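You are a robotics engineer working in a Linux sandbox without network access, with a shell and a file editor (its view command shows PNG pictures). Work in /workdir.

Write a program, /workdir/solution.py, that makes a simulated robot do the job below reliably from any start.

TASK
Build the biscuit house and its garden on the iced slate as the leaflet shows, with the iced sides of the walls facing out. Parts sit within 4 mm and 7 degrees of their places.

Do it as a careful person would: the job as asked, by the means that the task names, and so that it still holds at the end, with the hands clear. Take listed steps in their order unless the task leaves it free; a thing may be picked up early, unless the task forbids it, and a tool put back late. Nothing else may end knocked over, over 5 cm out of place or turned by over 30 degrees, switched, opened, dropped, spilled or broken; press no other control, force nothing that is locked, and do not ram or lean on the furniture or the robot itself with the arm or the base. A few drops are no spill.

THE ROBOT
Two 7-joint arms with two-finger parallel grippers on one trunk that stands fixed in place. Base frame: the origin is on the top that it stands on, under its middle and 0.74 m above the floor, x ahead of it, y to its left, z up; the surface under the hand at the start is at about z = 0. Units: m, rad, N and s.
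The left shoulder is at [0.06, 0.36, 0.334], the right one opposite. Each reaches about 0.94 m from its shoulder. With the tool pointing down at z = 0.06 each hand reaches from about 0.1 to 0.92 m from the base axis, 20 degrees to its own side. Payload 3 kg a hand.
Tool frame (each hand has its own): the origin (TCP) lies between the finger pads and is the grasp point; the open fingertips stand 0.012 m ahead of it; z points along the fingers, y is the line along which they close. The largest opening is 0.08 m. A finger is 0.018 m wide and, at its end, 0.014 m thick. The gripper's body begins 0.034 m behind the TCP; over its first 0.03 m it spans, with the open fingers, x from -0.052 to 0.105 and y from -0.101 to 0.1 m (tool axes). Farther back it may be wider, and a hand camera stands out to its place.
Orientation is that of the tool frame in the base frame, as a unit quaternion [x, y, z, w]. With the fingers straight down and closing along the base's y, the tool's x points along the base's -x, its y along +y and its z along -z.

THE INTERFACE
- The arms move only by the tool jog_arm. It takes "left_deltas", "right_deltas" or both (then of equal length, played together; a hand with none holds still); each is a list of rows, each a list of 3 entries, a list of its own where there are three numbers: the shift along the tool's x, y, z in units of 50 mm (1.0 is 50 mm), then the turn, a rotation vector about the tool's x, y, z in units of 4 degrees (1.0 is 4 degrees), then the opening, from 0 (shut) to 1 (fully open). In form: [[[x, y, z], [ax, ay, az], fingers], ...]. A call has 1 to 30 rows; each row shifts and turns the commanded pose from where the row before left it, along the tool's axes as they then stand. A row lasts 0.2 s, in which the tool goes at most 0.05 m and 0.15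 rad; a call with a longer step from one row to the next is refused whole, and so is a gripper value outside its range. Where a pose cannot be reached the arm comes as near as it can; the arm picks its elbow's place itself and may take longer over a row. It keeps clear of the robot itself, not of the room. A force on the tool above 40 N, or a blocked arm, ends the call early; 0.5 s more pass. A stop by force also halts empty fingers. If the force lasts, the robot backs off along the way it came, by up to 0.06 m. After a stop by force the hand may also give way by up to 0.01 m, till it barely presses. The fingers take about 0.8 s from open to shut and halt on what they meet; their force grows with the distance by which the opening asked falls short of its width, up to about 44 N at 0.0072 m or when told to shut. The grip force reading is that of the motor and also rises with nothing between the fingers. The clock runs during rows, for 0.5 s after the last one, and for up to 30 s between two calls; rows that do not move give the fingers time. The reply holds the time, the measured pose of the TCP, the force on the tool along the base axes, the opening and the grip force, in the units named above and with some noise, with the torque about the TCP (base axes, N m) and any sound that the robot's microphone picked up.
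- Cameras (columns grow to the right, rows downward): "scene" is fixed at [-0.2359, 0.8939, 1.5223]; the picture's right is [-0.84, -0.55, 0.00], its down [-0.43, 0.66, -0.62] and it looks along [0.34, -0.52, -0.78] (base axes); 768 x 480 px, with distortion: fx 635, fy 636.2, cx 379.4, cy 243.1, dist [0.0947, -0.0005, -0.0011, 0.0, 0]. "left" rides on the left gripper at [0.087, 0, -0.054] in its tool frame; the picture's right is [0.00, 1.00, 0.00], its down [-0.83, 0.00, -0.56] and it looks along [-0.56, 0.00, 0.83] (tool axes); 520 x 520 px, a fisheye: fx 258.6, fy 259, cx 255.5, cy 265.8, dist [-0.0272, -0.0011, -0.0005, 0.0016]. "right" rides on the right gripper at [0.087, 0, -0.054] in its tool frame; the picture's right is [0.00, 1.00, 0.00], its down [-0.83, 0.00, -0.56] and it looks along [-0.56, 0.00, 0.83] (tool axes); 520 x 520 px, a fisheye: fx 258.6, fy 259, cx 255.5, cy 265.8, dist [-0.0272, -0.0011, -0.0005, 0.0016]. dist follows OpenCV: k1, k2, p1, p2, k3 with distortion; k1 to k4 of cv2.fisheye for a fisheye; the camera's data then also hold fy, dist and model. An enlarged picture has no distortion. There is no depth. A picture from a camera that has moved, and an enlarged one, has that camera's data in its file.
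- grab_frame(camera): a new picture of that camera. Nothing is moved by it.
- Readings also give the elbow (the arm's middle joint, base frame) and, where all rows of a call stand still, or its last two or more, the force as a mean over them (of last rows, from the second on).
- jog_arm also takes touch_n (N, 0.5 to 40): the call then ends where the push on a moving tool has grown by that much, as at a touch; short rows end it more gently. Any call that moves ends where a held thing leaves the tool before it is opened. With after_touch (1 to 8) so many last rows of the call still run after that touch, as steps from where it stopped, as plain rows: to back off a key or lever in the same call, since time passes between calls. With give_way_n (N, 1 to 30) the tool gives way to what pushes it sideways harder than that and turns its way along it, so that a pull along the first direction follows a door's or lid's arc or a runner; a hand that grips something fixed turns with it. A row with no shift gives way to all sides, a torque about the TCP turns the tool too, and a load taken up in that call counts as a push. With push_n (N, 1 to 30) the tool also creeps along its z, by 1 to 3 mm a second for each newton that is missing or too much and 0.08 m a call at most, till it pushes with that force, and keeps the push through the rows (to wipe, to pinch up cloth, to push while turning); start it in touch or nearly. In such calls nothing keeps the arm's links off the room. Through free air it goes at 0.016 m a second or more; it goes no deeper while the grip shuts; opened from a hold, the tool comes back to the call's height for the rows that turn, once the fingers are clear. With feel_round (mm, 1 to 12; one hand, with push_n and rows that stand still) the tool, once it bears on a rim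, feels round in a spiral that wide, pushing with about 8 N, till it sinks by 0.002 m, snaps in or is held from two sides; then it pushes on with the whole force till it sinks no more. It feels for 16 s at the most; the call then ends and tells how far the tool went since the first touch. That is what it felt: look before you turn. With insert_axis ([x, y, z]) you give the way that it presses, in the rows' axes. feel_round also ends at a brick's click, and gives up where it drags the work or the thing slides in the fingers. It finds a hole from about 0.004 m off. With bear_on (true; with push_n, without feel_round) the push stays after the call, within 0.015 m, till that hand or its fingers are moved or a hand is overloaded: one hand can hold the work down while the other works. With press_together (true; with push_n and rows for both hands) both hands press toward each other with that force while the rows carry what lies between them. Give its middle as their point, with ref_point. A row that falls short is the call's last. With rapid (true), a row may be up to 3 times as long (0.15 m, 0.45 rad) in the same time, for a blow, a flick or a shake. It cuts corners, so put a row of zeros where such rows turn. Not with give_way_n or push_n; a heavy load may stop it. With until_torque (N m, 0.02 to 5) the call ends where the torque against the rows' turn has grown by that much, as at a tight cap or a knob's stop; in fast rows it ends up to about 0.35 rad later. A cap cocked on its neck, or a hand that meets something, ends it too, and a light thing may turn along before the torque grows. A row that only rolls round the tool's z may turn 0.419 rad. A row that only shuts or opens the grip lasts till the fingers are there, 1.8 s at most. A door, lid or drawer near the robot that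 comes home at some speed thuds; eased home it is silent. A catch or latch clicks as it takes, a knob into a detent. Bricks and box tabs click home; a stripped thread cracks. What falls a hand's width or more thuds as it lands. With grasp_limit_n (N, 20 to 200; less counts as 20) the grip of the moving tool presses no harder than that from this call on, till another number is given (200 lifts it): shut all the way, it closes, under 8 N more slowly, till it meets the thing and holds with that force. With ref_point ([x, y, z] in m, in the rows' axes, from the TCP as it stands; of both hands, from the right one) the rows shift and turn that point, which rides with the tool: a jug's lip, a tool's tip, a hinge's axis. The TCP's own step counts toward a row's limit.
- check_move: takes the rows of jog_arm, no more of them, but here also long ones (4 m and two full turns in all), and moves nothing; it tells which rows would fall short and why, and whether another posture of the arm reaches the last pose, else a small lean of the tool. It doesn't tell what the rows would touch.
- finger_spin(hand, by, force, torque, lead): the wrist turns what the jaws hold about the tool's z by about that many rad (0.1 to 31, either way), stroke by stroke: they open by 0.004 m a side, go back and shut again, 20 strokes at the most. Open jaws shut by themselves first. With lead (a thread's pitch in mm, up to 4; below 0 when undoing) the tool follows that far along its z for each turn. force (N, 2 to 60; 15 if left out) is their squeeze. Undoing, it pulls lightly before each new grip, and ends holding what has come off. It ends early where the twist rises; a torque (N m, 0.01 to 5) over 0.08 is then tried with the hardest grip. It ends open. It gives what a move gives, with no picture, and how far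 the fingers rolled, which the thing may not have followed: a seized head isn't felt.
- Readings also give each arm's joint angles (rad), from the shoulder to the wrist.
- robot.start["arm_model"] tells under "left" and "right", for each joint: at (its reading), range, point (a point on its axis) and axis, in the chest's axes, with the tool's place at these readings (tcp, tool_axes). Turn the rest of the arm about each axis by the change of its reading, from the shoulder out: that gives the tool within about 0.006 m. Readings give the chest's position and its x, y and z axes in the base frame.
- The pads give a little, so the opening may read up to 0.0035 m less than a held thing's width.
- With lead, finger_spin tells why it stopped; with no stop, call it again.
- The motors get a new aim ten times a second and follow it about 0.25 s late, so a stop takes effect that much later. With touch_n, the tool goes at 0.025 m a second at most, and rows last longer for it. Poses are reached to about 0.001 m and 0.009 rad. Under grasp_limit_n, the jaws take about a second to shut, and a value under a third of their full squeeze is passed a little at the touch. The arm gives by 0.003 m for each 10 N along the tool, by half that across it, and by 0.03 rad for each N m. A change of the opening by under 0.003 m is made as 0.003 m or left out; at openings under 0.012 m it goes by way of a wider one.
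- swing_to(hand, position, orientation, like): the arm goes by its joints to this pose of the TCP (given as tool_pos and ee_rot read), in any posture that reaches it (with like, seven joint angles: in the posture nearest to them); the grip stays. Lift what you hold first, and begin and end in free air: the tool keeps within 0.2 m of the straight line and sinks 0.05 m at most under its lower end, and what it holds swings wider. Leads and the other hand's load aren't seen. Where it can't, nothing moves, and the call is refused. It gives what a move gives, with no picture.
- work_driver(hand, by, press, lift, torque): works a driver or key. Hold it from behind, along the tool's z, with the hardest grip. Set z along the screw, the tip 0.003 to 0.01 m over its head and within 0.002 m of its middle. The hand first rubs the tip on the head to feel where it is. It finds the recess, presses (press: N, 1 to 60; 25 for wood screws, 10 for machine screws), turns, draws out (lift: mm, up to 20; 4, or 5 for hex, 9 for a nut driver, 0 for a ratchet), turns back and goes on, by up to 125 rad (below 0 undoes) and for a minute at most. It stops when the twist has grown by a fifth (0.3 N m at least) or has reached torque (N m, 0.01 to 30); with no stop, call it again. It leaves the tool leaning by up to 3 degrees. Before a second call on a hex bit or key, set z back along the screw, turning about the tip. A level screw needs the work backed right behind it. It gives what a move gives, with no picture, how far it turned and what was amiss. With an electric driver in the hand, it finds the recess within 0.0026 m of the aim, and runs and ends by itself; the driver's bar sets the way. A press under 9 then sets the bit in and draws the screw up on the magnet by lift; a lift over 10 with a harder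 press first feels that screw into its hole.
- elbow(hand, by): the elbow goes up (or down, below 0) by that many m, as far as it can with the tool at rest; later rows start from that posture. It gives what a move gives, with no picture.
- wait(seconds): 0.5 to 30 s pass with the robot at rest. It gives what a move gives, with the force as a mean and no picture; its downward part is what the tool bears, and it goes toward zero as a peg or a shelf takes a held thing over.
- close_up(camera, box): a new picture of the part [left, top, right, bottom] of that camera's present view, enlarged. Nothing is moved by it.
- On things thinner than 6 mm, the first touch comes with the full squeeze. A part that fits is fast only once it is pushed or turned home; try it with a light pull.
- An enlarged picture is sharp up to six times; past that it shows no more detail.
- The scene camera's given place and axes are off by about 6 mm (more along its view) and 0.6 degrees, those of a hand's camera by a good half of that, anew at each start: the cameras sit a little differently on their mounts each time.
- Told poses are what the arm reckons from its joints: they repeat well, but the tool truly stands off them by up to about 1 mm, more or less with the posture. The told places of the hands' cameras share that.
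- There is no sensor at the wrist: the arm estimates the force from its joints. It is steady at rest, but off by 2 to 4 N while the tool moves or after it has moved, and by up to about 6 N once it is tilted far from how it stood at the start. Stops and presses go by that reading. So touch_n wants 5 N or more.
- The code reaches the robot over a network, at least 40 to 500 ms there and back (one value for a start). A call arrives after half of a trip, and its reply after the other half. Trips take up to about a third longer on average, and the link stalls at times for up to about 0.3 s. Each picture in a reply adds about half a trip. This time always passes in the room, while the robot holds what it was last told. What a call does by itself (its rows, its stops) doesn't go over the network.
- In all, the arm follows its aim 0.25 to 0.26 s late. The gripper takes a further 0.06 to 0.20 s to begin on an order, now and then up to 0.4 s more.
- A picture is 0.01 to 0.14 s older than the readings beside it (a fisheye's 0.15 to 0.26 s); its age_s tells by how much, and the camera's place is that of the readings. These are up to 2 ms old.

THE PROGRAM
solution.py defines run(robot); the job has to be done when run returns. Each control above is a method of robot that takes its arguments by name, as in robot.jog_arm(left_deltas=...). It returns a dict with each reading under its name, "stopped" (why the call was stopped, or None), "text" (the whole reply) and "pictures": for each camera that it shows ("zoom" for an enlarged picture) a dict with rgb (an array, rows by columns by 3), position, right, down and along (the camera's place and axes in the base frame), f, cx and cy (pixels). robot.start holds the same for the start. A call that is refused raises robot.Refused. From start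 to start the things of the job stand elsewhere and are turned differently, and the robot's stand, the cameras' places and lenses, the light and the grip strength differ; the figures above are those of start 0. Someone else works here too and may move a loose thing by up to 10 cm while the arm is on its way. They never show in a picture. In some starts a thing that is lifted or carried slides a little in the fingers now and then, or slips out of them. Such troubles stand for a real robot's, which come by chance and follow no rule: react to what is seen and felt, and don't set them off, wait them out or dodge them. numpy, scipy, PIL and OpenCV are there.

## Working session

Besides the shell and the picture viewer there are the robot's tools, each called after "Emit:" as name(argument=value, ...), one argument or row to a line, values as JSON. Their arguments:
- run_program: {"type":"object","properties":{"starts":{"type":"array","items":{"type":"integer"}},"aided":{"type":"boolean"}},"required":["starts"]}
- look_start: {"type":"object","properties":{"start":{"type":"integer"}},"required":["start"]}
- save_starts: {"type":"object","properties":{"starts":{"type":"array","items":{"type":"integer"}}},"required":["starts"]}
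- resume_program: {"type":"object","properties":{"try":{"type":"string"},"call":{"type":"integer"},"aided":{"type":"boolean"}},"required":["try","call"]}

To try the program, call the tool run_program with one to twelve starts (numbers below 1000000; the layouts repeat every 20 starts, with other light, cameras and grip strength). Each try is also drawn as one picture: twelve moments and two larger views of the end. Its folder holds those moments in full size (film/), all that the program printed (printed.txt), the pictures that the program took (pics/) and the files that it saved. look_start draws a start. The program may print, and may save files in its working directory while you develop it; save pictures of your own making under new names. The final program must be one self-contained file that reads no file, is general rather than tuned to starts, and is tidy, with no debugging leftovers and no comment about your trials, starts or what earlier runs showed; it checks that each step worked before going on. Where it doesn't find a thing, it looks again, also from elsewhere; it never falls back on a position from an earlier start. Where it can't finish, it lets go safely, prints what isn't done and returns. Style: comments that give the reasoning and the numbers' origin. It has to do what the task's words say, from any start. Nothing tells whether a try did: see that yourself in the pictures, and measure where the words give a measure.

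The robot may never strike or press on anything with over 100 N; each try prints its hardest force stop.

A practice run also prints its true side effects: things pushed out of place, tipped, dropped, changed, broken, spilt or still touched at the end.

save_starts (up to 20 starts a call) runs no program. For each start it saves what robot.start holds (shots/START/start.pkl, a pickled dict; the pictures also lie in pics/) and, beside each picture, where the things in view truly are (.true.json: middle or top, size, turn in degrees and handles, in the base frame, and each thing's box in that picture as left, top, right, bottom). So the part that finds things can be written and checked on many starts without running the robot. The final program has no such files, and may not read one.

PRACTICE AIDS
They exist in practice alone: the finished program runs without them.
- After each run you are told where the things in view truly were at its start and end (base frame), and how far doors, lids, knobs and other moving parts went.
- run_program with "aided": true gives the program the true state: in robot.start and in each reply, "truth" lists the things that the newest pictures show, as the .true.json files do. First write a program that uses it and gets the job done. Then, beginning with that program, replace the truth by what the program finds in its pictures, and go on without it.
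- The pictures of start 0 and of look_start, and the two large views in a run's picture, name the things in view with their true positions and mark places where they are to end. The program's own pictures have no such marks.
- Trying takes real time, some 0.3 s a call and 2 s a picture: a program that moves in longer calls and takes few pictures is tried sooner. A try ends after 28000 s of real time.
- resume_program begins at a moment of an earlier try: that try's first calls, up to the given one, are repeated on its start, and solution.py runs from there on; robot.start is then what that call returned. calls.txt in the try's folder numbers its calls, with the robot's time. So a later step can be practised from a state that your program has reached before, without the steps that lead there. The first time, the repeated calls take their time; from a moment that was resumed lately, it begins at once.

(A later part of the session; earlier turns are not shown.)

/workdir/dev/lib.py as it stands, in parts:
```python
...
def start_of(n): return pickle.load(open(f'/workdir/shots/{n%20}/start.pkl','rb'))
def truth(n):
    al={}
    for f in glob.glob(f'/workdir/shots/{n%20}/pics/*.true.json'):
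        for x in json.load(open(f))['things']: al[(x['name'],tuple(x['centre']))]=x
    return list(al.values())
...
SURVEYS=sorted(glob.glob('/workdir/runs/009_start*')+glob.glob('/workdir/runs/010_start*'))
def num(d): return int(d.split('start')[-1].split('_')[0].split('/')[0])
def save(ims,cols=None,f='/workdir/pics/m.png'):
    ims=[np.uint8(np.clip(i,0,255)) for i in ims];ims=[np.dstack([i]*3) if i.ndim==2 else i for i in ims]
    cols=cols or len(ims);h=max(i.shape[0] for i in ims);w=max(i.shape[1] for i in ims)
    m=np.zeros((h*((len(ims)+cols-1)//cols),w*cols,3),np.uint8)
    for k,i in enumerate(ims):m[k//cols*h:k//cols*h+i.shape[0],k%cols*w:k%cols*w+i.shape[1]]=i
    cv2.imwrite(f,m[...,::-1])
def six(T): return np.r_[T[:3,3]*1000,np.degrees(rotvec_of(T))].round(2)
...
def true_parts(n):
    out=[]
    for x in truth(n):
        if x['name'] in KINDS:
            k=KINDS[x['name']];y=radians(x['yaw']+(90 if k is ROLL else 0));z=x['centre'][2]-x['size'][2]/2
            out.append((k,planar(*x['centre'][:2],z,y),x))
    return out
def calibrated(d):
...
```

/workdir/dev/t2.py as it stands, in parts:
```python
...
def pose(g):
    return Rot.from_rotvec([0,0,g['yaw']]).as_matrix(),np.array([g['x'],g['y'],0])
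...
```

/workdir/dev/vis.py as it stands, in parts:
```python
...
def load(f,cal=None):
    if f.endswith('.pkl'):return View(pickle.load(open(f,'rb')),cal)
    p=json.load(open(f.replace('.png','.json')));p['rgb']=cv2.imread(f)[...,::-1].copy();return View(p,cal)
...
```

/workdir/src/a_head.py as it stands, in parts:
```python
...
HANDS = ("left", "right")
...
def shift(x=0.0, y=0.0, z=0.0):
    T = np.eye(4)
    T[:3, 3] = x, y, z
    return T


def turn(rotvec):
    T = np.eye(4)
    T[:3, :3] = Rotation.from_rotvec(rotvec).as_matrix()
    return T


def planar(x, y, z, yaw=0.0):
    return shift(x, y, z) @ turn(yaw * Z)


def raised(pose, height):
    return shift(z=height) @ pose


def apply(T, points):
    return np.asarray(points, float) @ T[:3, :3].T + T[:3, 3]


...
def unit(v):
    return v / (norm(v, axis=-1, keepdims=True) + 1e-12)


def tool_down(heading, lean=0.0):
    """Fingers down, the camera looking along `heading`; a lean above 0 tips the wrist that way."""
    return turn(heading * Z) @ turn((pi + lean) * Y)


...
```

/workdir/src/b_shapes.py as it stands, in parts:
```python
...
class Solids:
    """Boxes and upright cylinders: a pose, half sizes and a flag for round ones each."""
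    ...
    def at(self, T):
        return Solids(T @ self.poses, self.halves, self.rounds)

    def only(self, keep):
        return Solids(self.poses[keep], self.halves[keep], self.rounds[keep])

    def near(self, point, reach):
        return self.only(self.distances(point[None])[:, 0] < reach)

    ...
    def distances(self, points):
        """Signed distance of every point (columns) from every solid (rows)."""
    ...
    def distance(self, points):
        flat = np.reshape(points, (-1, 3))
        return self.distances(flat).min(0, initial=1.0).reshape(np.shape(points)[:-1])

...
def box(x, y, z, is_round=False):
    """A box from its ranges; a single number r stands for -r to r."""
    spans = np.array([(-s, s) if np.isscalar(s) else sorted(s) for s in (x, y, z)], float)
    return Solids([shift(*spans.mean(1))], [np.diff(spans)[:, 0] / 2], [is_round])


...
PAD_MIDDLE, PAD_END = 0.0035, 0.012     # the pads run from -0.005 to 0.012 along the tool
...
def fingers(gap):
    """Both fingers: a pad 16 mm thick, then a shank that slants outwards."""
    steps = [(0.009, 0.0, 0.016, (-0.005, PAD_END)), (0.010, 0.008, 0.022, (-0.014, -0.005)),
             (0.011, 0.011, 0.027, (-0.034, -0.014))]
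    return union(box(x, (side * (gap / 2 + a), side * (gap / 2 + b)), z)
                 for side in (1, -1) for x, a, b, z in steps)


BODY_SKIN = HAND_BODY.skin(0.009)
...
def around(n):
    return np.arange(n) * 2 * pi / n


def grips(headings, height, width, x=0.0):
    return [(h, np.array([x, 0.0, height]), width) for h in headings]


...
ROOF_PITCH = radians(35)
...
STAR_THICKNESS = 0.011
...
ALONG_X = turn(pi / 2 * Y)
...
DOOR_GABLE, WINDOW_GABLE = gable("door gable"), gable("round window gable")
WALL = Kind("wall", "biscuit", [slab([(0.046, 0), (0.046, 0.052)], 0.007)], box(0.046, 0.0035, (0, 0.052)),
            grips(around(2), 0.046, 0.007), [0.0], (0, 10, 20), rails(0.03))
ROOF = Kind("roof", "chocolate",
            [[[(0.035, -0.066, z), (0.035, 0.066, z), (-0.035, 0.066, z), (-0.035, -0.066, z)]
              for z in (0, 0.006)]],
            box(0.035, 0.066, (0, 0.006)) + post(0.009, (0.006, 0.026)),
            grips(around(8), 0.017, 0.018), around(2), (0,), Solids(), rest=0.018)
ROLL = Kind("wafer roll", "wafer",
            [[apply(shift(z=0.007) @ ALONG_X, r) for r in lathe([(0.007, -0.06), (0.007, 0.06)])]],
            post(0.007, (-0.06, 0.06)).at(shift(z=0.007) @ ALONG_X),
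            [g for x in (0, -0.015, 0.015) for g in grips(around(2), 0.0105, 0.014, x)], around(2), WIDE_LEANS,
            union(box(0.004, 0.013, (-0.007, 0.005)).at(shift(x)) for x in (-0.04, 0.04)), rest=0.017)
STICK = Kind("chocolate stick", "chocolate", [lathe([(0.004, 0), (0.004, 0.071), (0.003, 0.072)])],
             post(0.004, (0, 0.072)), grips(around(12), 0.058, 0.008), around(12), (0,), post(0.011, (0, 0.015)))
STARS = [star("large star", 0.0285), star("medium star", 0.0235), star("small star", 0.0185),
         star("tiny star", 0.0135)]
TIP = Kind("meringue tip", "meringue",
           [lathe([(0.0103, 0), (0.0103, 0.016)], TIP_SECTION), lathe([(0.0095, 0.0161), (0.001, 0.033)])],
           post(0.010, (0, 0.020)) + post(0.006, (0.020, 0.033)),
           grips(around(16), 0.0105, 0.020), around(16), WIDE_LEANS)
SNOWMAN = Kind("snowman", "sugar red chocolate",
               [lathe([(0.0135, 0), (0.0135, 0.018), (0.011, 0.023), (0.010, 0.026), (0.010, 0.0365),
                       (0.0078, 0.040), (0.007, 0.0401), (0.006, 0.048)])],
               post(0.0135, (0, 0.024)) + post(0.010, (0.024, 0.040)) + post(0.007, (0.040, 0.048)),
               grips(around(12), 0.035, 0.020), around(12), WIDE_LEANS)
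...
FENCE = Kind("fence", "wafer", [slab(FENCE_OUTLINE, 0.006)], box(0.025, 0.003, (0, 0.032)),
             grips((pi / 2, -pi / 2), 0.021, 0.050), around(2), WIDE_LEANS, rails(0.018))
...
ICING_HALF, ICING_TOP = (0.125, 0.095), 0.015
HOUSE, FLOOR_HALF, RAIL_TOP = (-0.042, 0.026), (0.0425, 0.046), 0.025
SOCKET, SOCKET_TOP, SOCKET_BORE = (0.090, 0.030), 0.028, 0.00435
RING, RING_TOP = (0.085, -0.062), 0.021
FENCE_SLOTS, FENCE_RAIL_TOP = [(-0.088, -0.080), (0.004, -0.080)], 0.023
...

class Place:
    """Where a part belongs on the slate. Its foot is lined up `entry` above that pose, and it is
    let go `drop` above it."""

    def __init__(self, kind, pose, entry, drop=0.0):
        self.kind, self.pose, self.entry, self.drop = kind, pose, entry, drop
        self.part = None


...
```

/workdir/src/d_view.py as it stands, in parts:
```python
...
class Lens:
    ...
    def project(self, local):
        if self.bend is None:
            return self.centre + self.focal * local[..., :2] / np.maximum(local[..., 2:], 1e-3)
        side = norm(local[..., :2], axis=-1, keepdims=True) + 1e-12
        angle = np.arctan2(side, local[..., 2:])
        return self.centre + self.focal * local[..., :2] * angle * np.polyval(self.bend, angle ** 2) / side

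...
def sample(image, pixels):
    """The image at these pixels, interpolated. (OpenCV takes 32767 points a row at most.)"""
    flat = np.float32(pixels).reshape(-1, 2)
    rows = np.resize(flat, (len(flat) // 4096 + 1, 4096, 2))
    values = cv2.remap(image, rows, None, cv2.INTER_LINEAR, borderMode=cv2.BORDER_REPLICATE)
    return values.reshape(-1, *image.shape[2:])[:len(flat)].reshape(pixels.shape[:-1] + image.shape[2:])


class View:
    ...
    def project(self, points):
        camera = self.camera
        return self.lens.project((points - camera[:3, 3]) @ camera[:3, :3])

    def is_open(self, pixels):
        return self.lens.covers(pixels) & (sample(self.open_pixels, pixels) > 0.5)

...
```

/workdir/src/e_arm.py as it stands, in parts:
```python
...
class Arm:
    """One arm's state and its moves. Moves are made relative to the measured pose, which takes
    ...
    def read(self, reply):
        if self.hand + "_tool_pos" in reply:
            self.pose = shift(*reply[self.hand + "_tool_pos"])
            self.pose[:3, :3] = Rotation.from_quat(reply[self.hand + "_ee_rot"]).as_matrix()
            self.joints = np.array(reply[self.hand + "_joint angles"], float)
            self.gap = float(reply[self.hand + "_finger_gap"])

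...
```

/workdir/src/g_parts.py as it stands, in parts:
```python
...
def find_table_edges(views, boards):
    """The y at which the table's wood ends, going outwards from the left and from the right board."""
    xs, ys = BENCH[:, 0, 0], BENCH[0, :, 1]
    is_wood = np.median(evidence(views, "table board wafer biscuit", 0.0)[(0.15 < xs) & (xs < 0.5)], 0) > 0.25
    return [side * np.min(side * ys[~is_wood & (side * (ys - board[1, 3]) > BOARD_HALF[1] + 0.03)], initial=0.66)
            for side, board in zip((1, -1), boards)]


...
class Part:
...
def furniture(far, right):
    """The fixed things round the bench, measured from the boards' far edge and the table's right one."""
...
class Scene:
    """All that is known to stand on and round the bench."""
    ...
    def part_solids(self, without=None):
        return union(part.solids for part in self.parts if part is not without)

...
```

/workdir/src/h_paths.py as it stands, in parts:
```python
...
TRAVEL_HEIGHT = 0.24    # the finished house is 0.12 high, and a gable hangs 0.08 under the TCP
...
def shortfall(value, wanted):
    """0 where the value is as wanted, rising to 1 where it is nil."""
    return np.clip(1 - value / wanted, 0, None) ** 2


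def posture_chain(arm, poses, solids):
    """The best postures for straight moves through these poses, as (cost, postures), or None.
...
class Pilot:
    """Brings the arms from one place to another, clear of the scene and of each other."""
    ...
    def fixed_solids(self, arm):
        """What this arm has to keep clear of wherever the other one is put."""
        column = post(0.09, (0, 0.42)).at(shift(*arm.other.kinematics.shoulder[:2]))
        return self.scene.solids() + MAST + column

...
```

View /workdir/pics/m.png

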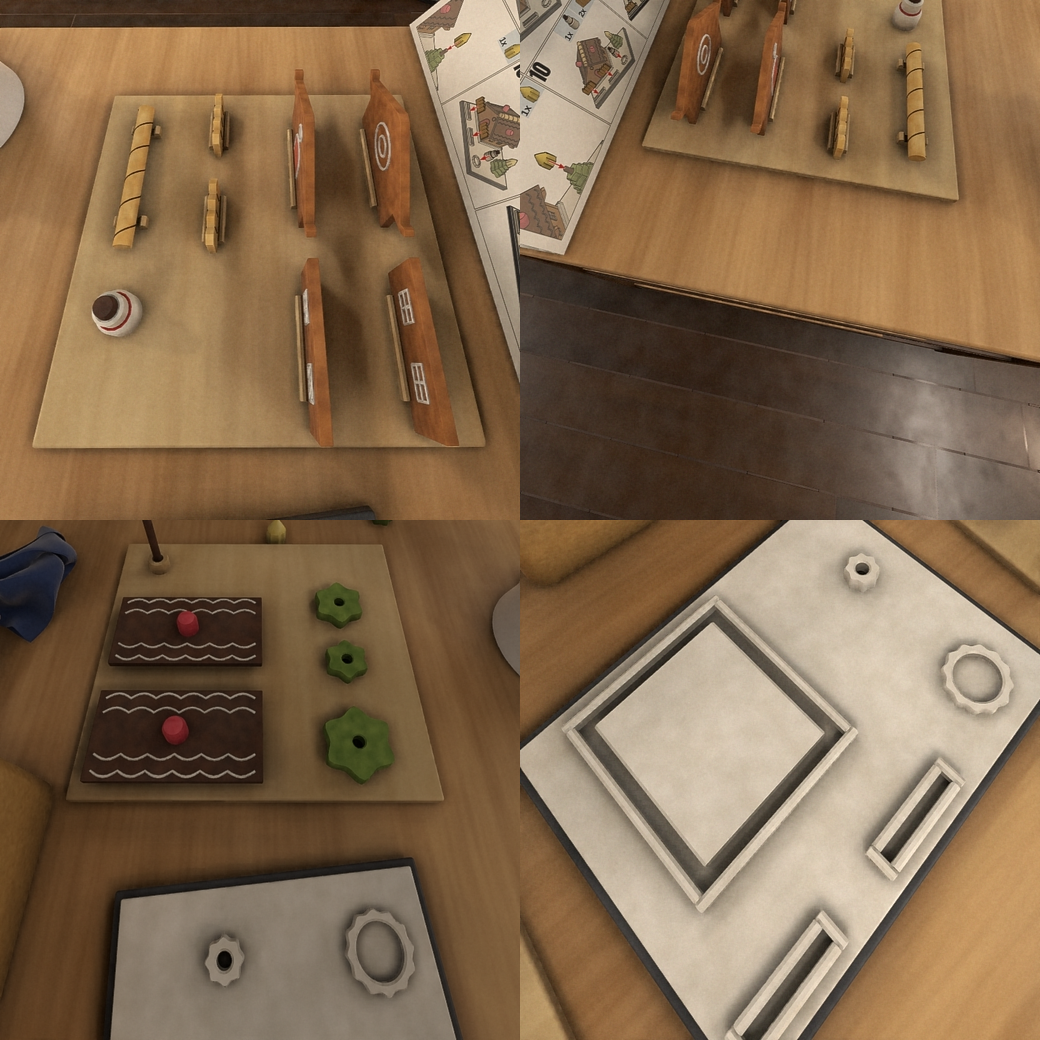

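```bash
cd /workdir && python - <<'E'
import re
s=open('src/b_shapes.py').read()
i=s.index('class Place:')
s=s[:i]+'''HOVER = 0.012       # a held part is measured so far above the mouth of its place
STICK_TOP = ICING_TOP + 0.072


class Place:
    """Where a part belongs on the slate, and its way there: it is measured at the first pose,
    lined up 3 mm over the mouth, which lies `depth` above its seat, and let go `drop` above that."""

    def __init__(self, kind, pose, depth, drop=0.0003):
        self.kind, self.pose, self.part = kind, pose, None
        self.way = [raised(pose, height) for height in (depth + HOVER, depth + 0.003, drop)]


def wall_place(house, side):
    # A wall has only 0.5 mm of play between the gables, whose edges are 60 mm high there. So it
    # goes down between them askew, which leaves 3 mm, and is straightened over its groove.
    place = Place(WALL, house @ planar(side * 0.0465, 0, 0, side * pi / 2), RAIL_TOP - ICING_TOP)
    askew = house @ planar(side * 0.028, 0, 0, side * pi / 2 + radians(23))
    place.way[:1] = [raised(askew, 0.095), raised(askew, 0.020)]
    return place


def roof_place(house, side):
    # A roof's lower edge rests in the corner of the gables' hooks, which are 8 mm high. It comes
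    # down 3 mm uphill of them, and is let go 1 mm from them and 1 mm above the gables.
    slope = house @ shift(side * 0.0605, 0, 0.048) @ turn(side * ROOF_PITCH * Y)
    place = Place(ROOF, slope @ shift(-side * 0.035), 0)
    place.way = [place.pose @ shift(-side * uphill, 0, above)
                 for uphill, above in ((0.003, 0.018), (0.003, 0.004), (0.001, 0.001))]
    return place


def tree_place(kind, level):
    # The palm, 48 mm above a held star's underside, must stay 4 mm over the stick's top:
    # the lowest stars slide down the rest by themselves.
    seat = SOCKET_TOP + level * STAR_THICKNESS
    return Place(kind, shift(*SOCKET, seat), STICK_TOP - seat, max(0.0007, STICK_TOP - 0.044 - seat))


def leaflet():
    """The places in the order of the leaflet's steps 2 to 10 (step 1 is the slate itself)."""
    house, groove = shift(*HOUSE, ICING_TOP), RAIL_TOP - ICING_TOP
    # The gables' grooves run from 46 to 54 mm off the middle and are chamfered on the outside only.
    return [[Place(WINDOW_GABLE, house @ planar(0, 0.0503, 0, pi), groove),
             Place(DOOR_GABLE, house @ planar(0, -0.0503, 0), groove)],
            [wall_place(house, side) for side in (1, -1)],
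            [roof_place(house, side) for side in (1, -1)],
            # The roll lies in the notch between the roofs; the fingertips must stay above them.
            [Place(ROLL, house @ planar(0, 0, 0.0888, pi / 2), 0.005, 0.0025)],
            [Place(STICK, shift(*SOCKET, ICING_TOP), SOCKET_TOP - ICING_TOP)],
            *([tree_place(kind, level)] for level, kind in enumerate(STARS + [TIP])),
            [Place(FENCE, shift(*slot, ICING_TOP), FENCE_RAIL_TOP - ICING_TOP) for slot in FENCE_SLOTS]
            + [Place(SNOWMAN, shift(*RING, ICING_TOP), RING_TOP - ICING_TOP)]]
'''
s=s.replace("grips(around(2), 0.0105, 0.014, x)","grips(around(2), 0.012, 0.014, x)")
open('src/b_shapes.py','w').write(s)
E
cat > src/i_grasps.py <<'E'

# ---------------------------------------------------------------- choosing a grasp

APPROACH = 0.06         # the hand looks at a part from so far above its grasp
FINGER_ROOM = 0.005     # between an open pad and the part, on the way to it
RELEASE_ROOM = 0.004    # the same, after letting go


def backed_off(tool, distance):
    """The tool lifted as steeply as it can be without moving along the line on which it closes."""
    return shift(*distance * unit(Z - tool[2, 1] * tool[:3, 1])) @ tool


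def grasps(part):
    """The tool's poses in the part's frame, each with the width there and what its lean costs."""
    kind = part.kind
    is_upright = part.pose[2, 2] > math.cos(radians(8))
    for heading, point, width in kind.grips:
        for lean in kind.leans if is_upright else np.radians(np.arange(-70, 75, 5)):
            # A leaning fingertip reaches lower by its corner, so the grasp moves up by as much.
            rise = (PAD_END - PAD_MIDDLE) * (math.cos(lean) - 1) + 0.009 * abs(math.sin(lean))
            grasp = shift(*point + is_upright * rise * Z) @ tool_down(heading, lean) @ shift(z=-PAD_MIDDLE)
            tool = part.pose @ grasp
            if tool[2, 2] < -0.5 and abs(tool[2, 1]) < 0.45:
                yield grasp, width, 1.5 * lean ** 2 + 10 * abs(point[0])


@functools.cache
def finger_skin(gap):
    return fingers(gap).skin(0.004)


def crowding(tools, gap, solids, own=Solids()):
    """What it costs to have the hand at these poses among the solids; infinite if it would touch.
    `own` is the part that lies between the fingers."""
    solids, cost = solids.near(tools[-1][:3, 3], 0.22), 0.0
    for skin, things, least, wanted in ((finger_skin(round(gap, 3)), solids, 0.001, 0.005),
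                                        (BODY_SKIN, solids + own, 0.003, 0.015)):
        gaps = np.min([things.distances(apply(tool, skin)).min(1) for tool in tools], 0) - least
        if gaps.min() < 0:
            return np.inf
        cost += shortfall(gaps, wanted).sum()
    return cost


def column(arm, tools, solids):
    """The cost and the postures for going down through these poses from above."""
    for extra, height in enumerate((TRAVEL_HEIGHT, 0.16)):
        top = raised(tools[0], max(0.03, height - tools[0][2, 3]))
        chain = posture_chain(arm, [top] + tools, solids)
        if chain:
            return chain[0] + 0.5 * extra, chain[1]
    return np.inf, None


class Plan:
    """Who takes a part how, how the part is turned at its place, and the postures at both ends."""

    def __init__(self, cost, arm, grasp, width, spin, taking, putting):
        self.cost, self.arm, self.grasp, self.width, self.spin = cost, arm, grasp, width, spin
        self.taking, self.putting = taking, putting


def plan_move(pilot, arms, part, way):
    """The best plan to take the part and bring it along this way (in the base frame), or None."""
    solids, known = pilot.scene.solids(without=part), {}
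    fixed = {arm: pilot.fixed_solids(arm) for arm in arms}

    def once(function, *arguments, key):
        """Turning a round part at its place leads to the same poses again and again."""
        key = function, key[0], (key[1].round(4) + 0).tobytes()
        if key not in known:
            known[key] = function(*arguments)
        return known[key]

    options = []
    for grasp, width, cost in grasps(part):
        taking = [backed_off(part.pose @ grasp, distance) for distance in (APPROACH, 0.025, 0)]
        cost += crowding(taking[1:], width + 2 * FINGER_ROOM, solids, part.solids)
        for spin in [turn(angle * Z) for angle in part.kind.turns] if np.isfinite(cost) else []:
            putting = [pose @ spin @ grasp for pose in way]
            total = cost + once(crowding, [backed_off(putting[-1], 0.025)] + putting[1:], width + 2 * RELEASE_ROOM,
                                solids, key=(None, putting[-1]))
            options.append((total, grasp, width, spin, taking[::2], [putting[0], putting[-1]]))
    best = None
    for cost, grasp, width, spin, taking, putting in sorted(options, key=lambda option: option[0]):
        for arm in arms:
            if cost + 0.3 < (best.cost if best else np.inf):     # no two postures cost less than 0.3
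                first = once(column, arm, taking, fixed[arm], key=(arm, taking[-1]))
                if cost + first[0] < (best.cost if best else np.inf):
                    second = once(column, arm, putting, fixed[arm], key=(arm, putting[-1]))
                    if cost + first[0] + second[0] < (best.cost if best else np.inf):
                        best = Plan(cost + first[0] + second[0], arm, grasp, width, spin, first[1], second[1])
    return best
E
cd dev; python -c "
from lib import *
for d in SURVEYS:
    b,room,F=pickle.load(open(d+'/scene.pkl','rb'));T={x['name']:x for x in truth(num(d))}
    g=T['door gable'];s=T['chocolate stick']
    G=planar(*g['centre'][:2],0,radians(g['yaw']+90));S=planar(*s['centre'][:2],0,radians(s['yaw']+90))
    print(num(d),six(inv(G)@b[0]),six(inv(S)@b[1]),len(truth(num(d))))
for n in range(20):
    have=[k.name for k,_,_ in true_parts(n)];print(n,[p.kind.name for s in leaflet() for p in s if p.kind.name not in have],end='; ')
print(truth(11)[-1]);print([x for x in truth(13) if x.get('tilt',0)>3])
"
```

```text
0 [-36. -51.   0.   0.   0.   0.] [-101.   96.    0.    0.    0.    0.] 16
11 [-36. -51.   0.   0.   0.   0.] [-101.   96.    0.    0.    0.    0.] 16
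13 [-36. -52.   0.   0.   0.   0.] [-101.   95.    0.    0.    0.    0.] 16
19 [-35.1  -51.62   0.     0.     0.     1.  ] [ -99.05   93.94    0.     -0.     -0.   -180.  ] 16
34 [-36. -52.   0.   0.   0.   0.] [-101.   95.    0.    0.    0.    0.] 16
57 [-34. -51.   0.   0.   0.   0.] [-99.  96.   0.   0.   0.   0.] 16
62 [-36. -51.   0.   0.   0.   0.] [-98.  96.   0.   0.   0.   0.] 16
83 [-35.2  -52.26   0.     0.     0.   179.  ] [-101.   95.    0.    0.    0.    0.] 16
0 ['meringue tip']; 1 ['meringue tip']; 2 ['snowman']; 3 ['meringue tip']; 4 ['snowman']; 5 ['meringue tip']; 6 ['meringue tip']; 7 ['meringue tip']; 8 ['meringue tip']; 9 ['meringue tip']; 10 ['meringue tip']; 11 ['snowman']; 12 ['meringue tip']; 13 ['tiny star']; 14 ['meringue tip']; 15 ['snowman']; 16 ['snowman']; 17 ['meringue tip']; 18 ['meringue tip']; 19 ['meringue tip']; {'name': 'meringue tip', 'centre': [0.447, -0.517, 0.01], 'size': [0.02, 0.02, 0.033], 'yaw': -149.0, 'tilt': 89, 'foot_top_z': [-0.004, 0.023]}
[{'name': 'wafer roll', 'centre': [0.259, 0.395, 0.024], 'size': [0.014, 0.12, 0.014], 'yaw': 0.0, 'tilt': 11, 'foot_top_z': [0.016, 0.032], 'box': [317, 15, 403, 44]}, {'name': 'large star biscuit', 'centre': [0.265, -0.117, 0.015], 'size': [0.05, 0.05, 0.011], 'yaw': -157.0, 'tilt': 24, 'foot_top_z': [-0.004, 0.033], 'box': [22, 46, 75, 102]}]
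```

```bash
cd /workdir/dev && cat >> lib.py <<'E'

class FakeRobot:
    def __init__(s,n): s.start=start_of(n)
def true_scene(n):
    T={x['name']:x for x in truth(n)};sc=Scene()
    g=T['door gable'];s=T['chocolate stick'];sl=T['iced slate']
    G=planar(*g['centre'][:2],0,radians(g['yaw']+90));S=planar(*s['centre'][:2],0,radians(s['yaw']+90))
    sc.boards=[G@shift(-.036,-.052),S@shift(-.1,.095)];sc.slate=planar(*sl['centre'][:2],0,radians(sl['yaw']))
    sc.room=furniture(max(b[0,3] for b in sc.boards)+.14,-.58 if g['centre'][1]<.33 else -.53 if n==15 else -.48)+box(1.2,1.2,(-.1,0))
    for k,P,x in true_parts(n):
        if k is ROOF:P[2,3]=.018
        if k is TIP and x['tilt']>45:P=shift(*x['centre'])@turn(1.*Z)@ALONG_X@shift(*-k.middle)
        sc.parts.append(Part(k,P));sc.racks+=k.rack.at(P)
    have=[p.kind for p in sc.parts]
    for k,P in((TIP,S@shift(-.09,0,.01)),(SNOWMAN,G@shift(-.135,-.13,.01)),(STARS[3],S@shift(-.18,0,.01))):
        if k not in have and sc.part_solids().distance(P[:3,3]+.005*Z)>.02:sc.parts.append(Part(k,P))
    return sc
E
cat > t20.py <<'E'
from lib import *
for n in map(int,sys.argv[1:]):
    sc=true_scene(n);arms={};r=FakeRobot(n)
    for h in HANDS:arms[h]=Arm(h,r,arms)
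    pilot=Pilot(sc);o=[];t0=time.time()
    for st in leaflet():
        for pl in st:
            c=[p for p in sc.parts if p.kind is pl.kind and not hasattr(p,'done')]
            if not c:continue
            plans=[(plan_move(pilot,list(arms.values()),p,[sc.slate@w for w in pl.way]),p) for p in c]
            P,p=min(plans,key=lambda q:q[0].cost if q[0] else 99)
            lean=P and np.degrees(np.arctan2(P.grasp[2,0],-P.grasp[2,2]))
            o.append(pl.kind.name[:6]+(' %s %.1f/%.0f'%(P.arm.hand[0],P.cost,-lean) if P else ' NONE!!!'))
            p.pose=sc.slate@pl.pose;p.done=1
    print(n,round(time.time()-t0),'; '.join(o),flush=True)
E
export OMP_NUM_THREADS=1 OPENBLAS_NUM_THREADS=1; (python t20.py 0 1 2 3 4 5 6 7 8 9 > o1 2>&1 &  python t20.py 10 11 12 13 14 15 16 17 18 19 > o2 2>&1; wait); cat o1 o2
```

```text
0 20 round  l 0.3/0; door g r 0.1/0; wall r 0.2/0; wall r 0.2/0; roof l 0.1/0; roof r 0.7/0; wafer  r 0.6/0; chocol r 0.2/0; large  l 1.3/-30; medium l 1.4/-30; small  l 1.3/-10; tiny s NONE!!!; mering r 1.1/-20; fence r 1.1/-20; fence l 1.0/-20; snowma r 0.4/-10
1 11 round  l 0.1/0; door g r 0.1/0; wall l 0.1/0; wall r 0.2/0; roof l 0.2/0; roof r 0.6/0; wafer  r 0.6/0; chocol r 0.4/0; large  r 1.4/-10; medium NONE!!!; small  l 1.4/-10; tiny s l 1.9/-30; fence r 1.0/-20; fence r 0.7/-20; snowma r 0.6/-20
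2 12 round  l 0.2/0; door g r 0.4/0; wall l 0.1/0; wall l 0.3/0; roof r 0.3/0; roof r 2.6/0; wafer  r 0.8/-10; chocol r 0.2/0; large  l 1.5/-10; medium r 1.7/-40; small  l 1.3/-10; tiny s r 5.3/10; mering r 1.0/-10; fence r 0.8/-20; fence r 0.5/-20; snowma r 0.3/0
3 13 round  l 0.1/0; door g r 0.3/15; wall r 0.2/0; wall l 0.2/0; roof l 0.2/0; roof r 0.3/0; wafer  r 0.9/-20; chocol r 0.1/0; large  l 1.4/-30; medium l 1.4/-20; small  l 1.3/-10; tiny s l 1.3/10; mering l 1.1/-10; fence r 2.2/-20; fence l 1.2/-20; snowma r 0.2/0
4 13 round  l 0.3/15; door g r 0.3/15; wall l 0.2/0; wall r 0.4/0; roof l 0.2/0; roof r 0.5/0; wafer  r 1.0/-20; chocol r 0.1/0; large  l 1.4/-10; medium l 1.4/-10; small  l 1.3/-10; tiny s l 1.3/-10; mering l 1.0/-10; fence r 1.2/-20; fence l 0.8/-20; snowma r 0.1/0
5 14 round  l 0.2/0; door g r 0.3/0; wall r 0.1/0; wall l 0.2/0; roof r 0.2/0; roof r 2.2/0; wafer  r 0.6/-10; chocol r 0.2/0; large  l 1.5/10; medium l 1.7/20; small  l 1.4/10; tiny s r 5.0/10; mering r 1.3/10; fence r 0.9/-20; fence r 0.5/-20; snowma r 0.2/0
6 12 round  l 0.1/0; door g r 0.3/15; wall l 0.1/0; wall r 0.1/0; roof l 0.1/0; roof r 0.1/0; wafer  r 0.9/-20; chocol r 0.1/0; large  l 1.4/-30; medium l 1.3/-30; small  l 1.4/-10; tiny s l 1.3/-10; mering l 1.0/-10; fence r 1.0/-20; fence l 2.6/-30; snowma l 0.5/-20
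7 12 round  l 0.4/15; door g r 0.3/15; wall l 0.2/0; wall r 0.3/0; roof r 0.2/0; roof r 0.4/0; wafer  r 0.9/-20; chocol r 0.1/0; large  l 1.4/-10; medium NONE!!!; small  l 1.3/-10; tiny s l 1.2/-10; mering l 1.1/-10; fence r 1.2/-20; fence l 0.7/-20; snowma r 0.1/0
8 10 round  l 0.1/0; door g r 0.4/15; wall r 0.2/0; wall r 0.1/0; roof l 0.2/0; roof r 0.2/0; wafer  r 0.9/-20; chocol r 0.1/0; large  l 1.4/-30; medium NONE!!!; small  l 1.3/-10; tiny s l 1.3/-10; mering l 1.1/-10; fence r 1.0/-20; fence l 1.2/-20; snowma r 0.2/0
9 12 round  l 0.1/0; door g r 0.4/15; wall r 0.2/0; wall r 0.4/0; roof r 0.4/0; roof l 0.1/0; wafer  r 0.9/-20; chocol r 0.2/0; large  l 1.4/-10; medium l 1.5/-10; small  l 1.3/-10; tiny s NONE!!!; mering l 1.1/-10; fence r 1.4/-20; fence l 1.3/-20; snowma r 0.3/-10
10 18 round  l 0.6/-15; door g r 0.3/15; wall r 0.4/0; wall r 0.2/0; roof r 0.2/0; roof r 2.1/0; wafer  r 0.9/-20; chocol r 0.2/0; large  l 1.2/-30; medium l 1.4/-20; small  l 1.3/-10; tiny s l 1.7/20; mering l 1.0/-10; fence l 1.6/-20; fence l 1.8/-20; snowma r 0.1/0
11 11 round  l 0.1/0; door g r 0.2/0; wall l 0.2/0; wall r 0.5/0; roof r 0.4/0; roof r 0.6/0; wafer  r 0.6/-10; chocol r 0.4/0; large  l 1.3/-10; medium r 2.0/-40; small  l 1.3/-10; tiny s r 6.4/20; mering NONE!!!; fence NONE!!!; fence r 0.4/-20; snowma r 0.2/-10
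12 15 round  l 0.1/0; door g r 0.1/0; wall l 0.1/0; wall r 0.4/0; roof l 0.4/0; roof r 0.7/0; wafer  r 0.6/0; chocol NONE!!!; large  l 1.7/-10; medium NONE!!!; small  l 1.4/-10; tiny s l 2.4/-30; mering r 1.2/-20; fence r 0.8/-20; fence r 1.3/-20; snowma l 0.6/-20
13 14 round  l 0.7/-15; door g r 0.3/15; wall r 0.3/0; wall r 0.2/0; roof r 0.1/0; roof r 2.0/0; wafer  r 1.0/-20; chocol r 0.1/0; large  r 1.3/-20; medium l 1.4/-20; small  l 1.2/-10; tiny s l 1.4/-10; mering l 0.9/-10; fence l 1.0/-20; fence r 0.6/-20; snowma l 0.5/-20
14 11 round  l 0.4/-15; door g r 0.4/15; wall l 0.3/0; wall r 0.3/0; roof r 0.1/0; roof r 0.8/0; wafer  r 0.9/20; chocol r 0.1/0; large  l 1.3/-10; medium NONE!!!; small  l 1.3/-10; tiny s l 1.2/0; mering l 1.1/-10; fence l 1.1/-20; fence l 0.9/-20; snowma l 0.4/-10
15 11 round  l 0.4/15; door g r 0.2/0; wall r 0.3/0; wall r 0.2/0; roof l 0.2/0; roof r 1.3/0; wafer  r 0.7/-10; chocol r 0.1/0; large  l 1.3/-30; medium l 1.3/-30; small  l 6.2/-40; tiny s l 1.3/20; mering r 0.9/-10; fence l 1.2/-40; fence l 0.7/-20; snowma r 0.1/0
16 13 round  NONE!!!; door g r 0.3/15; wall r 0.3/0; wall r 0.6/0; roof r 0.1/0; roof NONE!!!; wafer  r 1.0/-20; chocol r 0.1/0; large  r 1.3/-30; medium l 1.3/-20; small  l 1.4/0; tiny s l 1.2/10; mering l 0.9/-10; fence l 1.0/-20; fence r 0.6/-20; snowma r 0.2/0
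17 15 round  r 0.3/0; door g r 0.3/0; wall r 0.3/0; wall r 1.2/0; roof l 0.3/0; roof l 0.2/0; wafer  r 0.7/-20; chocol NONE!!!; large  l 1.3/-10; medium l 1.8/-30; small  l 1.5/-20; tiny s l 3.2/-30; mering l 1.5/20; fence r 0.8/-20; fence r 0.5/-20; snowma r 0.6/-10
18 10 round  l 0.1/0; door g r 0.3/15; wall l 0.2/0; wall r 0.1/0; roof l 0.2/0; roof r 0.2/0; wafer  r 0.9/-20; chocol r 0.1/0; large  l 1.3/-30; medium l 2.7/20; small  l 1.3/-10; tiny s l 1.3/-10; mering l 1.1/-10; fence r 1.0/-20; fence l 1.2/-20; snowma r 0.2/0
19 9 round  r 0.3/15; door g r 0.3/15; wall l 0.3/0; wall r 0.2/0; roof r 0.1/0; roof r 0.6/0; wafer  r 0.9/-20; chocol l 0.2/0; large  r 2.1/0; medium NONE!!!; small  l 1.3/-10; tiny s l 1.2/-10; mering l 1.1/-10; fence l 1.0/-30; fence l 0.7/-20; snowma l 1.0/-10
```

```bash
cd /workdir/dev && cat > t21.py <<'E'
from lib import *
def diag(n,name,idx=0):
    sc=true_scene(n);arms={};r=FakeRobot(n)
    for h in HANDS:arms[h]=Arm(h,r,arms)
    pilot=Pilot(sc)
    for st in leaflet():
        for pl in st:
            c=[p for p in sc.parts if p.kind is pl.kind and not hasattr(p,'done')]
            if not c:continue
            p=c[0]
            if pl.kind.name.startswith(name):
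                idx-=1
            if idx<0:
                solids=sc.solids(p);print(n,p.kind.name,p.pose[:3,3],'neigh',[(q.kind.name,(q.pose[:3,3]-p.pose[:3,3]).round(3)[:2].tolist()) for q in sc.parts if q is not p and norm(q.middle-p.middle)<.08])
                A=[];B=[]
                for grasp,width,cost in grasps(p):
                    taking=[backed_off(p.pose@grasp,d) for d in(APPROACH,.025,0)]
                    c1=crowding(taking[1:],width+2*FINGER_ROOM,solids,p.solids);tag='%d/%d'%(np.degrees(np.arctan2(-(p.pose@grasp)[0,1],(p.pose@grasp)[1,1])),-np.degrees(np.arctan2(grasp[2,0],-grasp[2,2])))
                    if np.isfinite(c1):A.append(tag+''.join(h[0] for h in HANDS if np.isfinite(column(arms[h],taking[::2],pilot.fixed_solids(arms[h]))[0])))
                    put=[sc.slate@w@grasp for w in pl.way];c2=crowding(put[1:],width+.008,solids)
                    if np.isfinite(c2):B.append(tag+''.join(h[0] for h in HANDS if np.isfinite(column(arms[h],[put[0],put[-1]],pilot.fixed_solids(arms[h]))[0])))
                print('  pick',' '.join(A[:40]));print('  put',len(B),' '.join(B[:20]));return
            p.pose=sc.slate@pl.pose;p.done=1
for a in [(0,'tiny'),(1,'medium'),(7,'medium'),(8,'medium'),(9,'tiny'),(11,'mer'),(11,'fence',0),(11,'fence',1),(12,'choc'),(12,'medium'),(14,'medium'),(16,'round'),(16,'roof',1),(17,'choc'),(19,'medium')]:diag(*a)
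E
python t21.py
```

```text
0 tiny star [ 0.211  -0.532   0.0005] neigh []
  pick -71/20 108/-40
  put 31 -131/0lr -131/-9lr -131/-19lr -131/-29lr -131/-40lr -71/9lr -71/0lr -71/-9lr -71/-19lr -71/-29lr -71/-40lr -11/29lr -11/20lr -11/9lr -11/0lr 49/29lr 49/20lr 49/9lr 49/0lr 49/-9lr
1 medium star [ 0.238  -0.528   0.0005] neigh []
  pick 119/-40
  put 24 179/-9lr 179/-19lr 179/-29lr 179/-40lr -121/-9lr -121/-19lr -121/-29lr -121/-40lr -61/29lr -61/20lr -61/9lr -1/29lr -1/20lr -1/9lr -1/0lr -1/-9lr -1/-19lr 58/29lr 58/20lr 58/9lr
7 medium star [ 0.237  -0.427   0.0005] neigh []
  pick -103/20l -103/9
  put 8 137/-9lr 137/-19lr 137/-29lr -163/-9lr -163/-19lr -43/0lr -43/-9lr -43/-19lr
8 medium star [ 0.212  -0.448   0.0005] neigh []
  pick 
  put 24 -43/-9lr -43/-19lr -43/-29lr -43/-40lr 16/-9lr 16/-19lr 16/-29lr 16/-40lr 77/29lr 77/20lr 77/9lr 137/29lr 137/20lr 137/9lr 137/0lr 137/-9lr 137/-19lr -163/29lr -163/20lr -163/9lr
9 tiny star [ 0.265  -0.44    0.0005] neigh []
  pick 
  put 32 122/0lr 122/-9lr 122/-19lr 122/-29lr 122/-40lr -178/9lr -178/0lr -178/-9lr -178/-19lr -178/-29lr -178/-40lr -118/29lr -118/20lr -118/9lr -118/0lr -58/29l -58/20lr -58/9lr -58/0lr -58/-9lr
11 meringue tip [ 0.4381 -0.5309  0.01  ] neigh []
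  pick 
  put 4 -122/-34lr -122/-40lr -122/-45lr -122/-34lr
11 fence [0.325 0.338 0.01 ] neigh []
  pick 0/29 0/20r 0/9lr 0/0r 0/-9r 0/-19lr 0/-29lr 0/-40l -179/29lr -179/20lr -179/9r -179/0r -179/-9lr -179/-19r -179/-29 -179/-40
  put 0 
11 fence [0.325 0.258 0.01 ] neigh []
  pick 0/29r 0/20lr 0/9r 0/0r 0/-9lr 0/-19lr 0/-29lr 0/-40lr -179/29lr -179/20lr -179/9lr -179/0r -179/-9lr -179/-19lr -179/-29r
  put 5 0/29lr 0/20lr -179/-19lr -179/-29lr -179/-40lr
12 chocolate stick [ 0.46  -0.445  0.01 ] neigh []
  pick -89/0r -59/0r -29/0r 0/0r 29/0r 60/0r 90/0r 120/0r 149/0r -180/0r -149/0r -120/0r
  put 10 -89/0l -59/0l -29/0l 29/0l 60/0l 90/0l 120/0l 149/0l -149/0l -120/0l
12 medium star [ 0.261  -0.524   0.0005] neigh [('tiny star', [0.019, 0.074])]
  pick -119/20 121/-40
  put 24 -179/-9lr -179/-19lr -179/-29lr -179/-40 -119/-9lr -119/-19lr -119/-29l -119/-40l -59/29lr -59/20lr -59/9lr 0/29 0/20 0/9 0/0l 0/-9lr 0/-19lr 60/29l 60/20lr 60/9l
14 medium star [ 0.183  -0.427   0.0005] neigh []
  pick -95/20 -95/9 -95/0 85/-40
  put 6 145/-9lr 145/-19lr 145/-29lr -35/0lr -35/-9lr -35/-19lr
16 round window gable [0.46  0.402 0.01 ] neigh [('door gable', [-0.065, 0.0])]
  pick -89/0l -89/-15l -89/15l 90/0l 90/-15l 90/15l
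  put 6 -89/0r -89/-15r -89/15r 90/0r 90/-15r 90/15r
16 roof [ 0.42  -0.26   0.018] neigh []
  pick -89/0lr -44/0lr 0/0lr 45/0lr 90/0lr 135/0lr -180/0lr -135/0lr
  put 8 -89/0 -44/0 0/0 45/0 90/0 135/0 -180/0 -135/0
17 chocolate stick [ 0.41  -0.445  0.01 ] neigh []
  pick -89/0r -59/0r -29/0r 0/0r 29/0r 60/0r 90/0r 120/0r 149/0r -180/0r -149/0r -120/0r
  put 10 -89/0l -59/0l -29/0l 29/0l 60/0l 90/0l 120/0l 149/0l -149/0l -120/0l
19 medium star [ 0.276  -0.427   0.0005] neigh []
  pick 72/-40l -106/20l -106/9l
  put 6 -46/-9lr -46/-19lr -46/-29lr 133/0lr 133/-9lr 133/-19lr
```

```bash
cd /workdir/dev && python -c "
from lib import *
vs,eyes,slate=calibrated(SURVEYS[1]);b,room,F=pickle.load(open(SURVEYS[1]+'/scene.pkl','rb'))
for n,T in F:
    if n in('meringue tip','tiny star','snowman'):print(n,T)
print(find_table_edges([v for v in vs if v.tag[:3]!='cal'],b))
sel=[v for v in vs if (v.hand,v.tag) in (('right','b1'),('right','b0'),('right','mid'),('right','b1z'))]
R=Solids();R.__dict__.update(room)
ims=[]
for v in sel:
    im=v.rgb.copy()
    for i in (0,4):
        T,h=R.poses[i],R.halves[i]
        for ax in range(3):
            for s1 in(-1,1):
                for s2 in(-1,1):
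                    P=np.roll(np.c_[np.linspace(-1,1,300),np.full(300,s1),np.full(300,s2)],ax,1)*h
                    for p in v.project(apply(T,P)):
                        if abs(p).max()<600:cv2.circle(im,tuple(np.int32(p).tolist()),0,(0,0,255),-1)
    ims.append(im[::-1,::-1])
save(ims,2)
"
```

```text
tiny star [[ 0.9967  0.081  -0.0027  0.2721]
 [-0.0811  0.9967 -0.0065 -0.5318]
 [ 0.0021  0.0067  1.      0.    ]
 [ 0.      0.      0.      1.    ]]
snowman [[ 0.9998 -0.0125  0.0137  0.1941]
 [ 0.0123  0.9999  0.01    0.1938]
 [-0.0139 -0.0098  0.9999  0.0004]
 [ 0.      0.      0.      1.    ]]
meringue tip [[ 0.0296  0.851   0.5243  0.4385]
 [ 0.1283  0.5169 -0.8464 -0.5034]
 [-0.9913  0.0923 -0.0939  0.0104]
 [ 0.      0.      0.      1.    ]]
[np.float64(0.4850000000000009), np.float64(-0.58)]
```

View /workdir/pics/m.png

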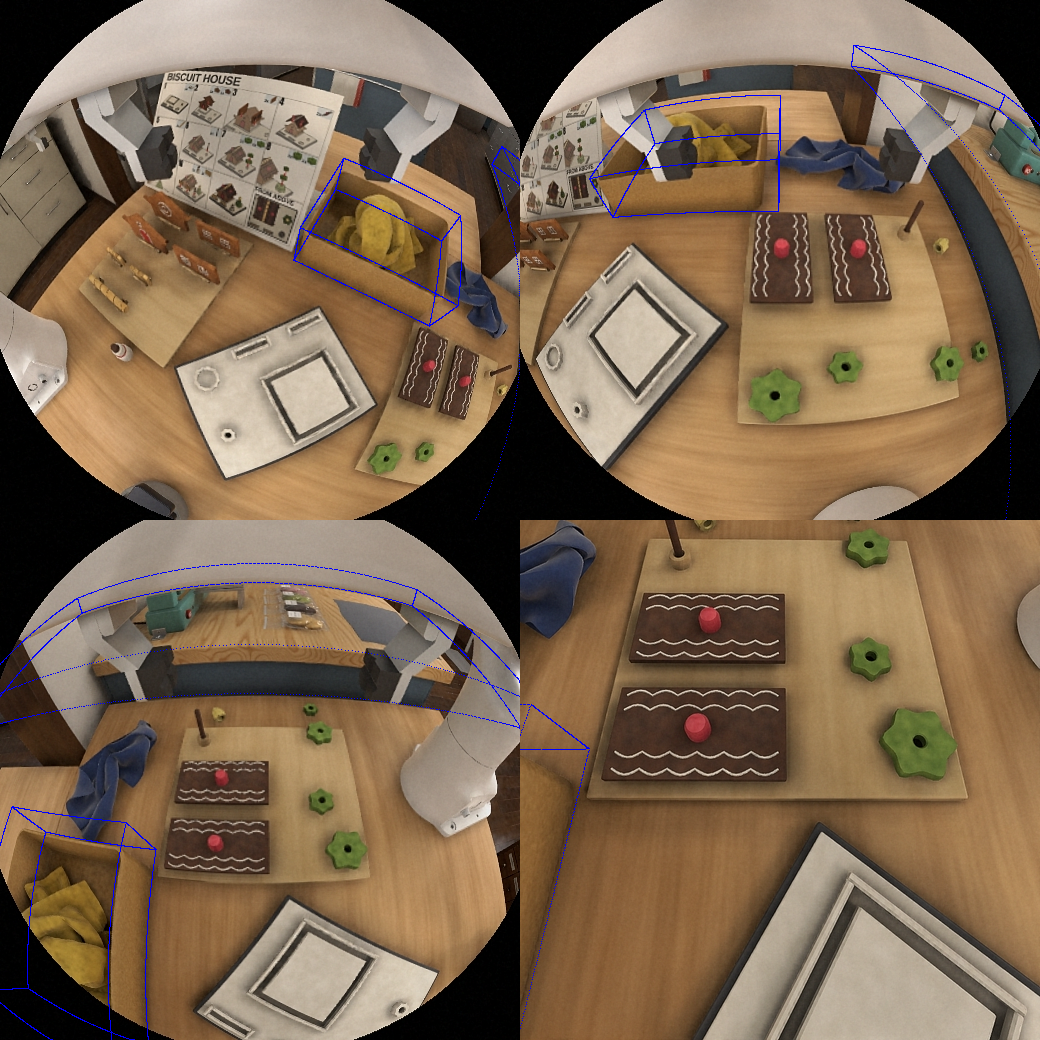

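```bash
cd /workdir/dev && cat > t22.py <<'E'
from lib import *
ims=[]
for di in (0,1,2,3):
    d=SURVEYS[di];vs,eyes,slate=calibrated(d);b,room,F=pickle.load(open(d+'/scene.pkl','rb'))
    right=-.58 if num(d) in(0,11) else -.48;far=max(q[0,3] for q in b)+.14
    for mode in(0,1):
        U,H=np.meshgrid(np.arange(-.12,.08,.001),np.arange(.16,-.04,-.001));tot=0*U;cnt=0*U+1e-6
        for v in vs:
            if v.lens.bend is None:continue
            g=cv2.GaussianBlur(np.log(np.float32(v.rgb)+10),(0,0),.8);G=np.sqrt((cv2.Sobel(g,-1,1,0)**2+cv2.Sobel(g,-1,0,1)**2).sum(2))
            s=0*U;c=0*U
            for t in np.linspace(0,1,14):
                P=np.dstack([0*U+.12+.4*t,right+U,H]) if mode==0 else np.dstack([far-U,0*U+right+.38+.18*t,H])
                px=v.project(P);ok=v.is_open(px);s+=ok*np.minimum(sample(G,px),.8);c+=ok
            tot+=np.where(c>4,np.log(.03+s/np.maximum(c,1)),0);cnt+=c>4
        im=np.exp(tot/cnt)*(cnt>1.5);im=np.dstack([np.clip(im*500,0,255)]*3);im=cv2.resize(im,None,fx=2,fy=2)
        for k in range(0,400,40): im[k,::4]=(255,0,0);im[::4,k]=(255,0,0)
        im[320,:]=(0,0,255);im[:,240]=(0,0,255);ims.append(im)
save(ims[0::2]+ims[1::2],4)
E
python t22.py
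```

```text
(no output)
```

View /workdir/pics/m.png

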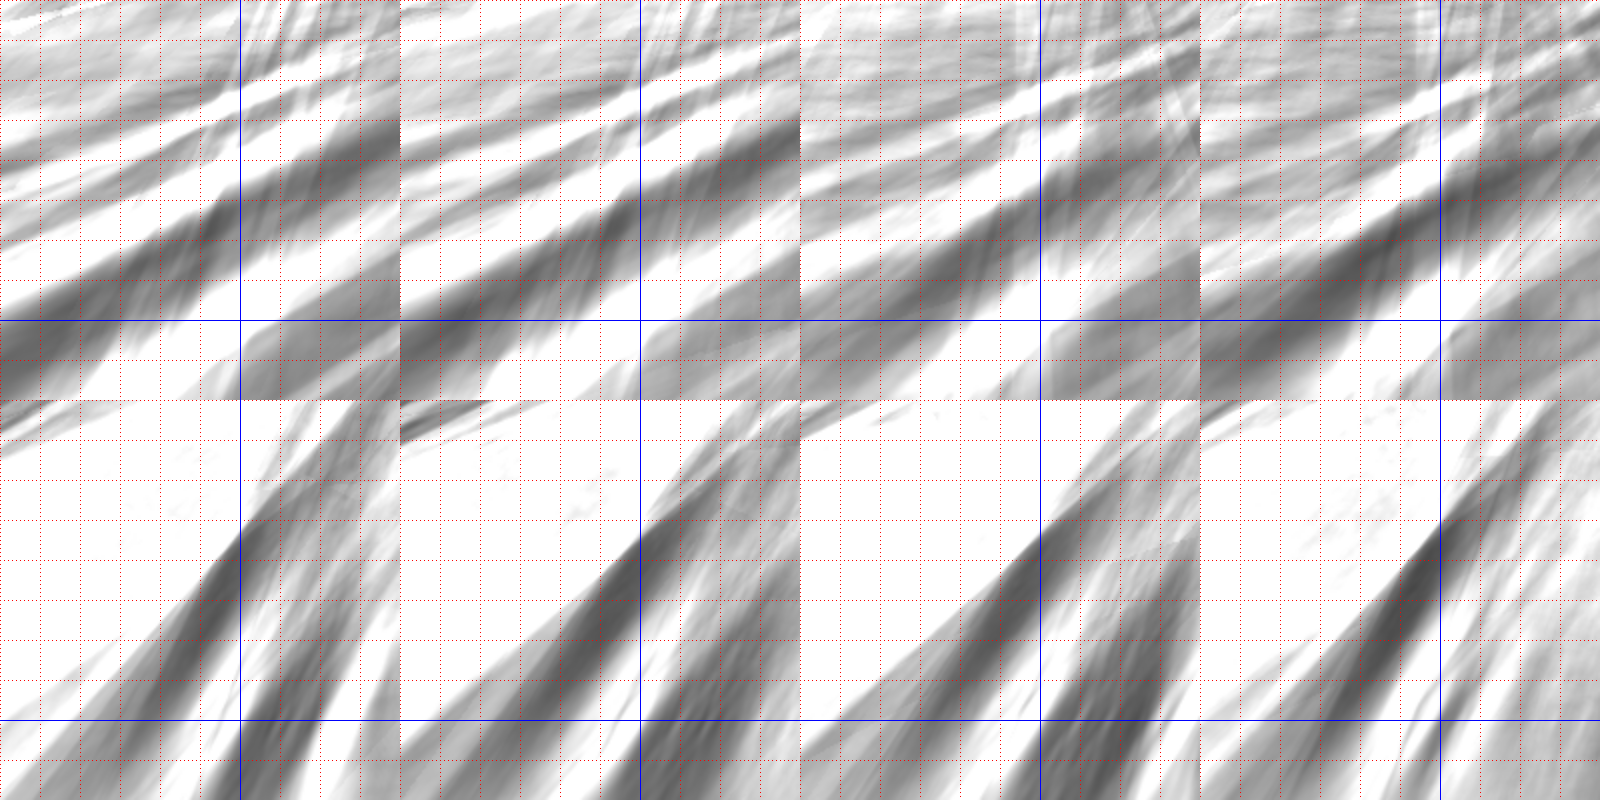

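```bash
cd /workdir/dev && sed -i 's/im=np.dstack(\[np.clip(im\*500,0,255)\]\*3)/im=np.dstack([np.clip(im\/im.max(),0,1)**2*255]*3)/; s/np.minimum(sample(G,px),.8)/np.minimum(sample(G,px),2.5)/' t22.py && python t22.py
```

```text
(no output)
```

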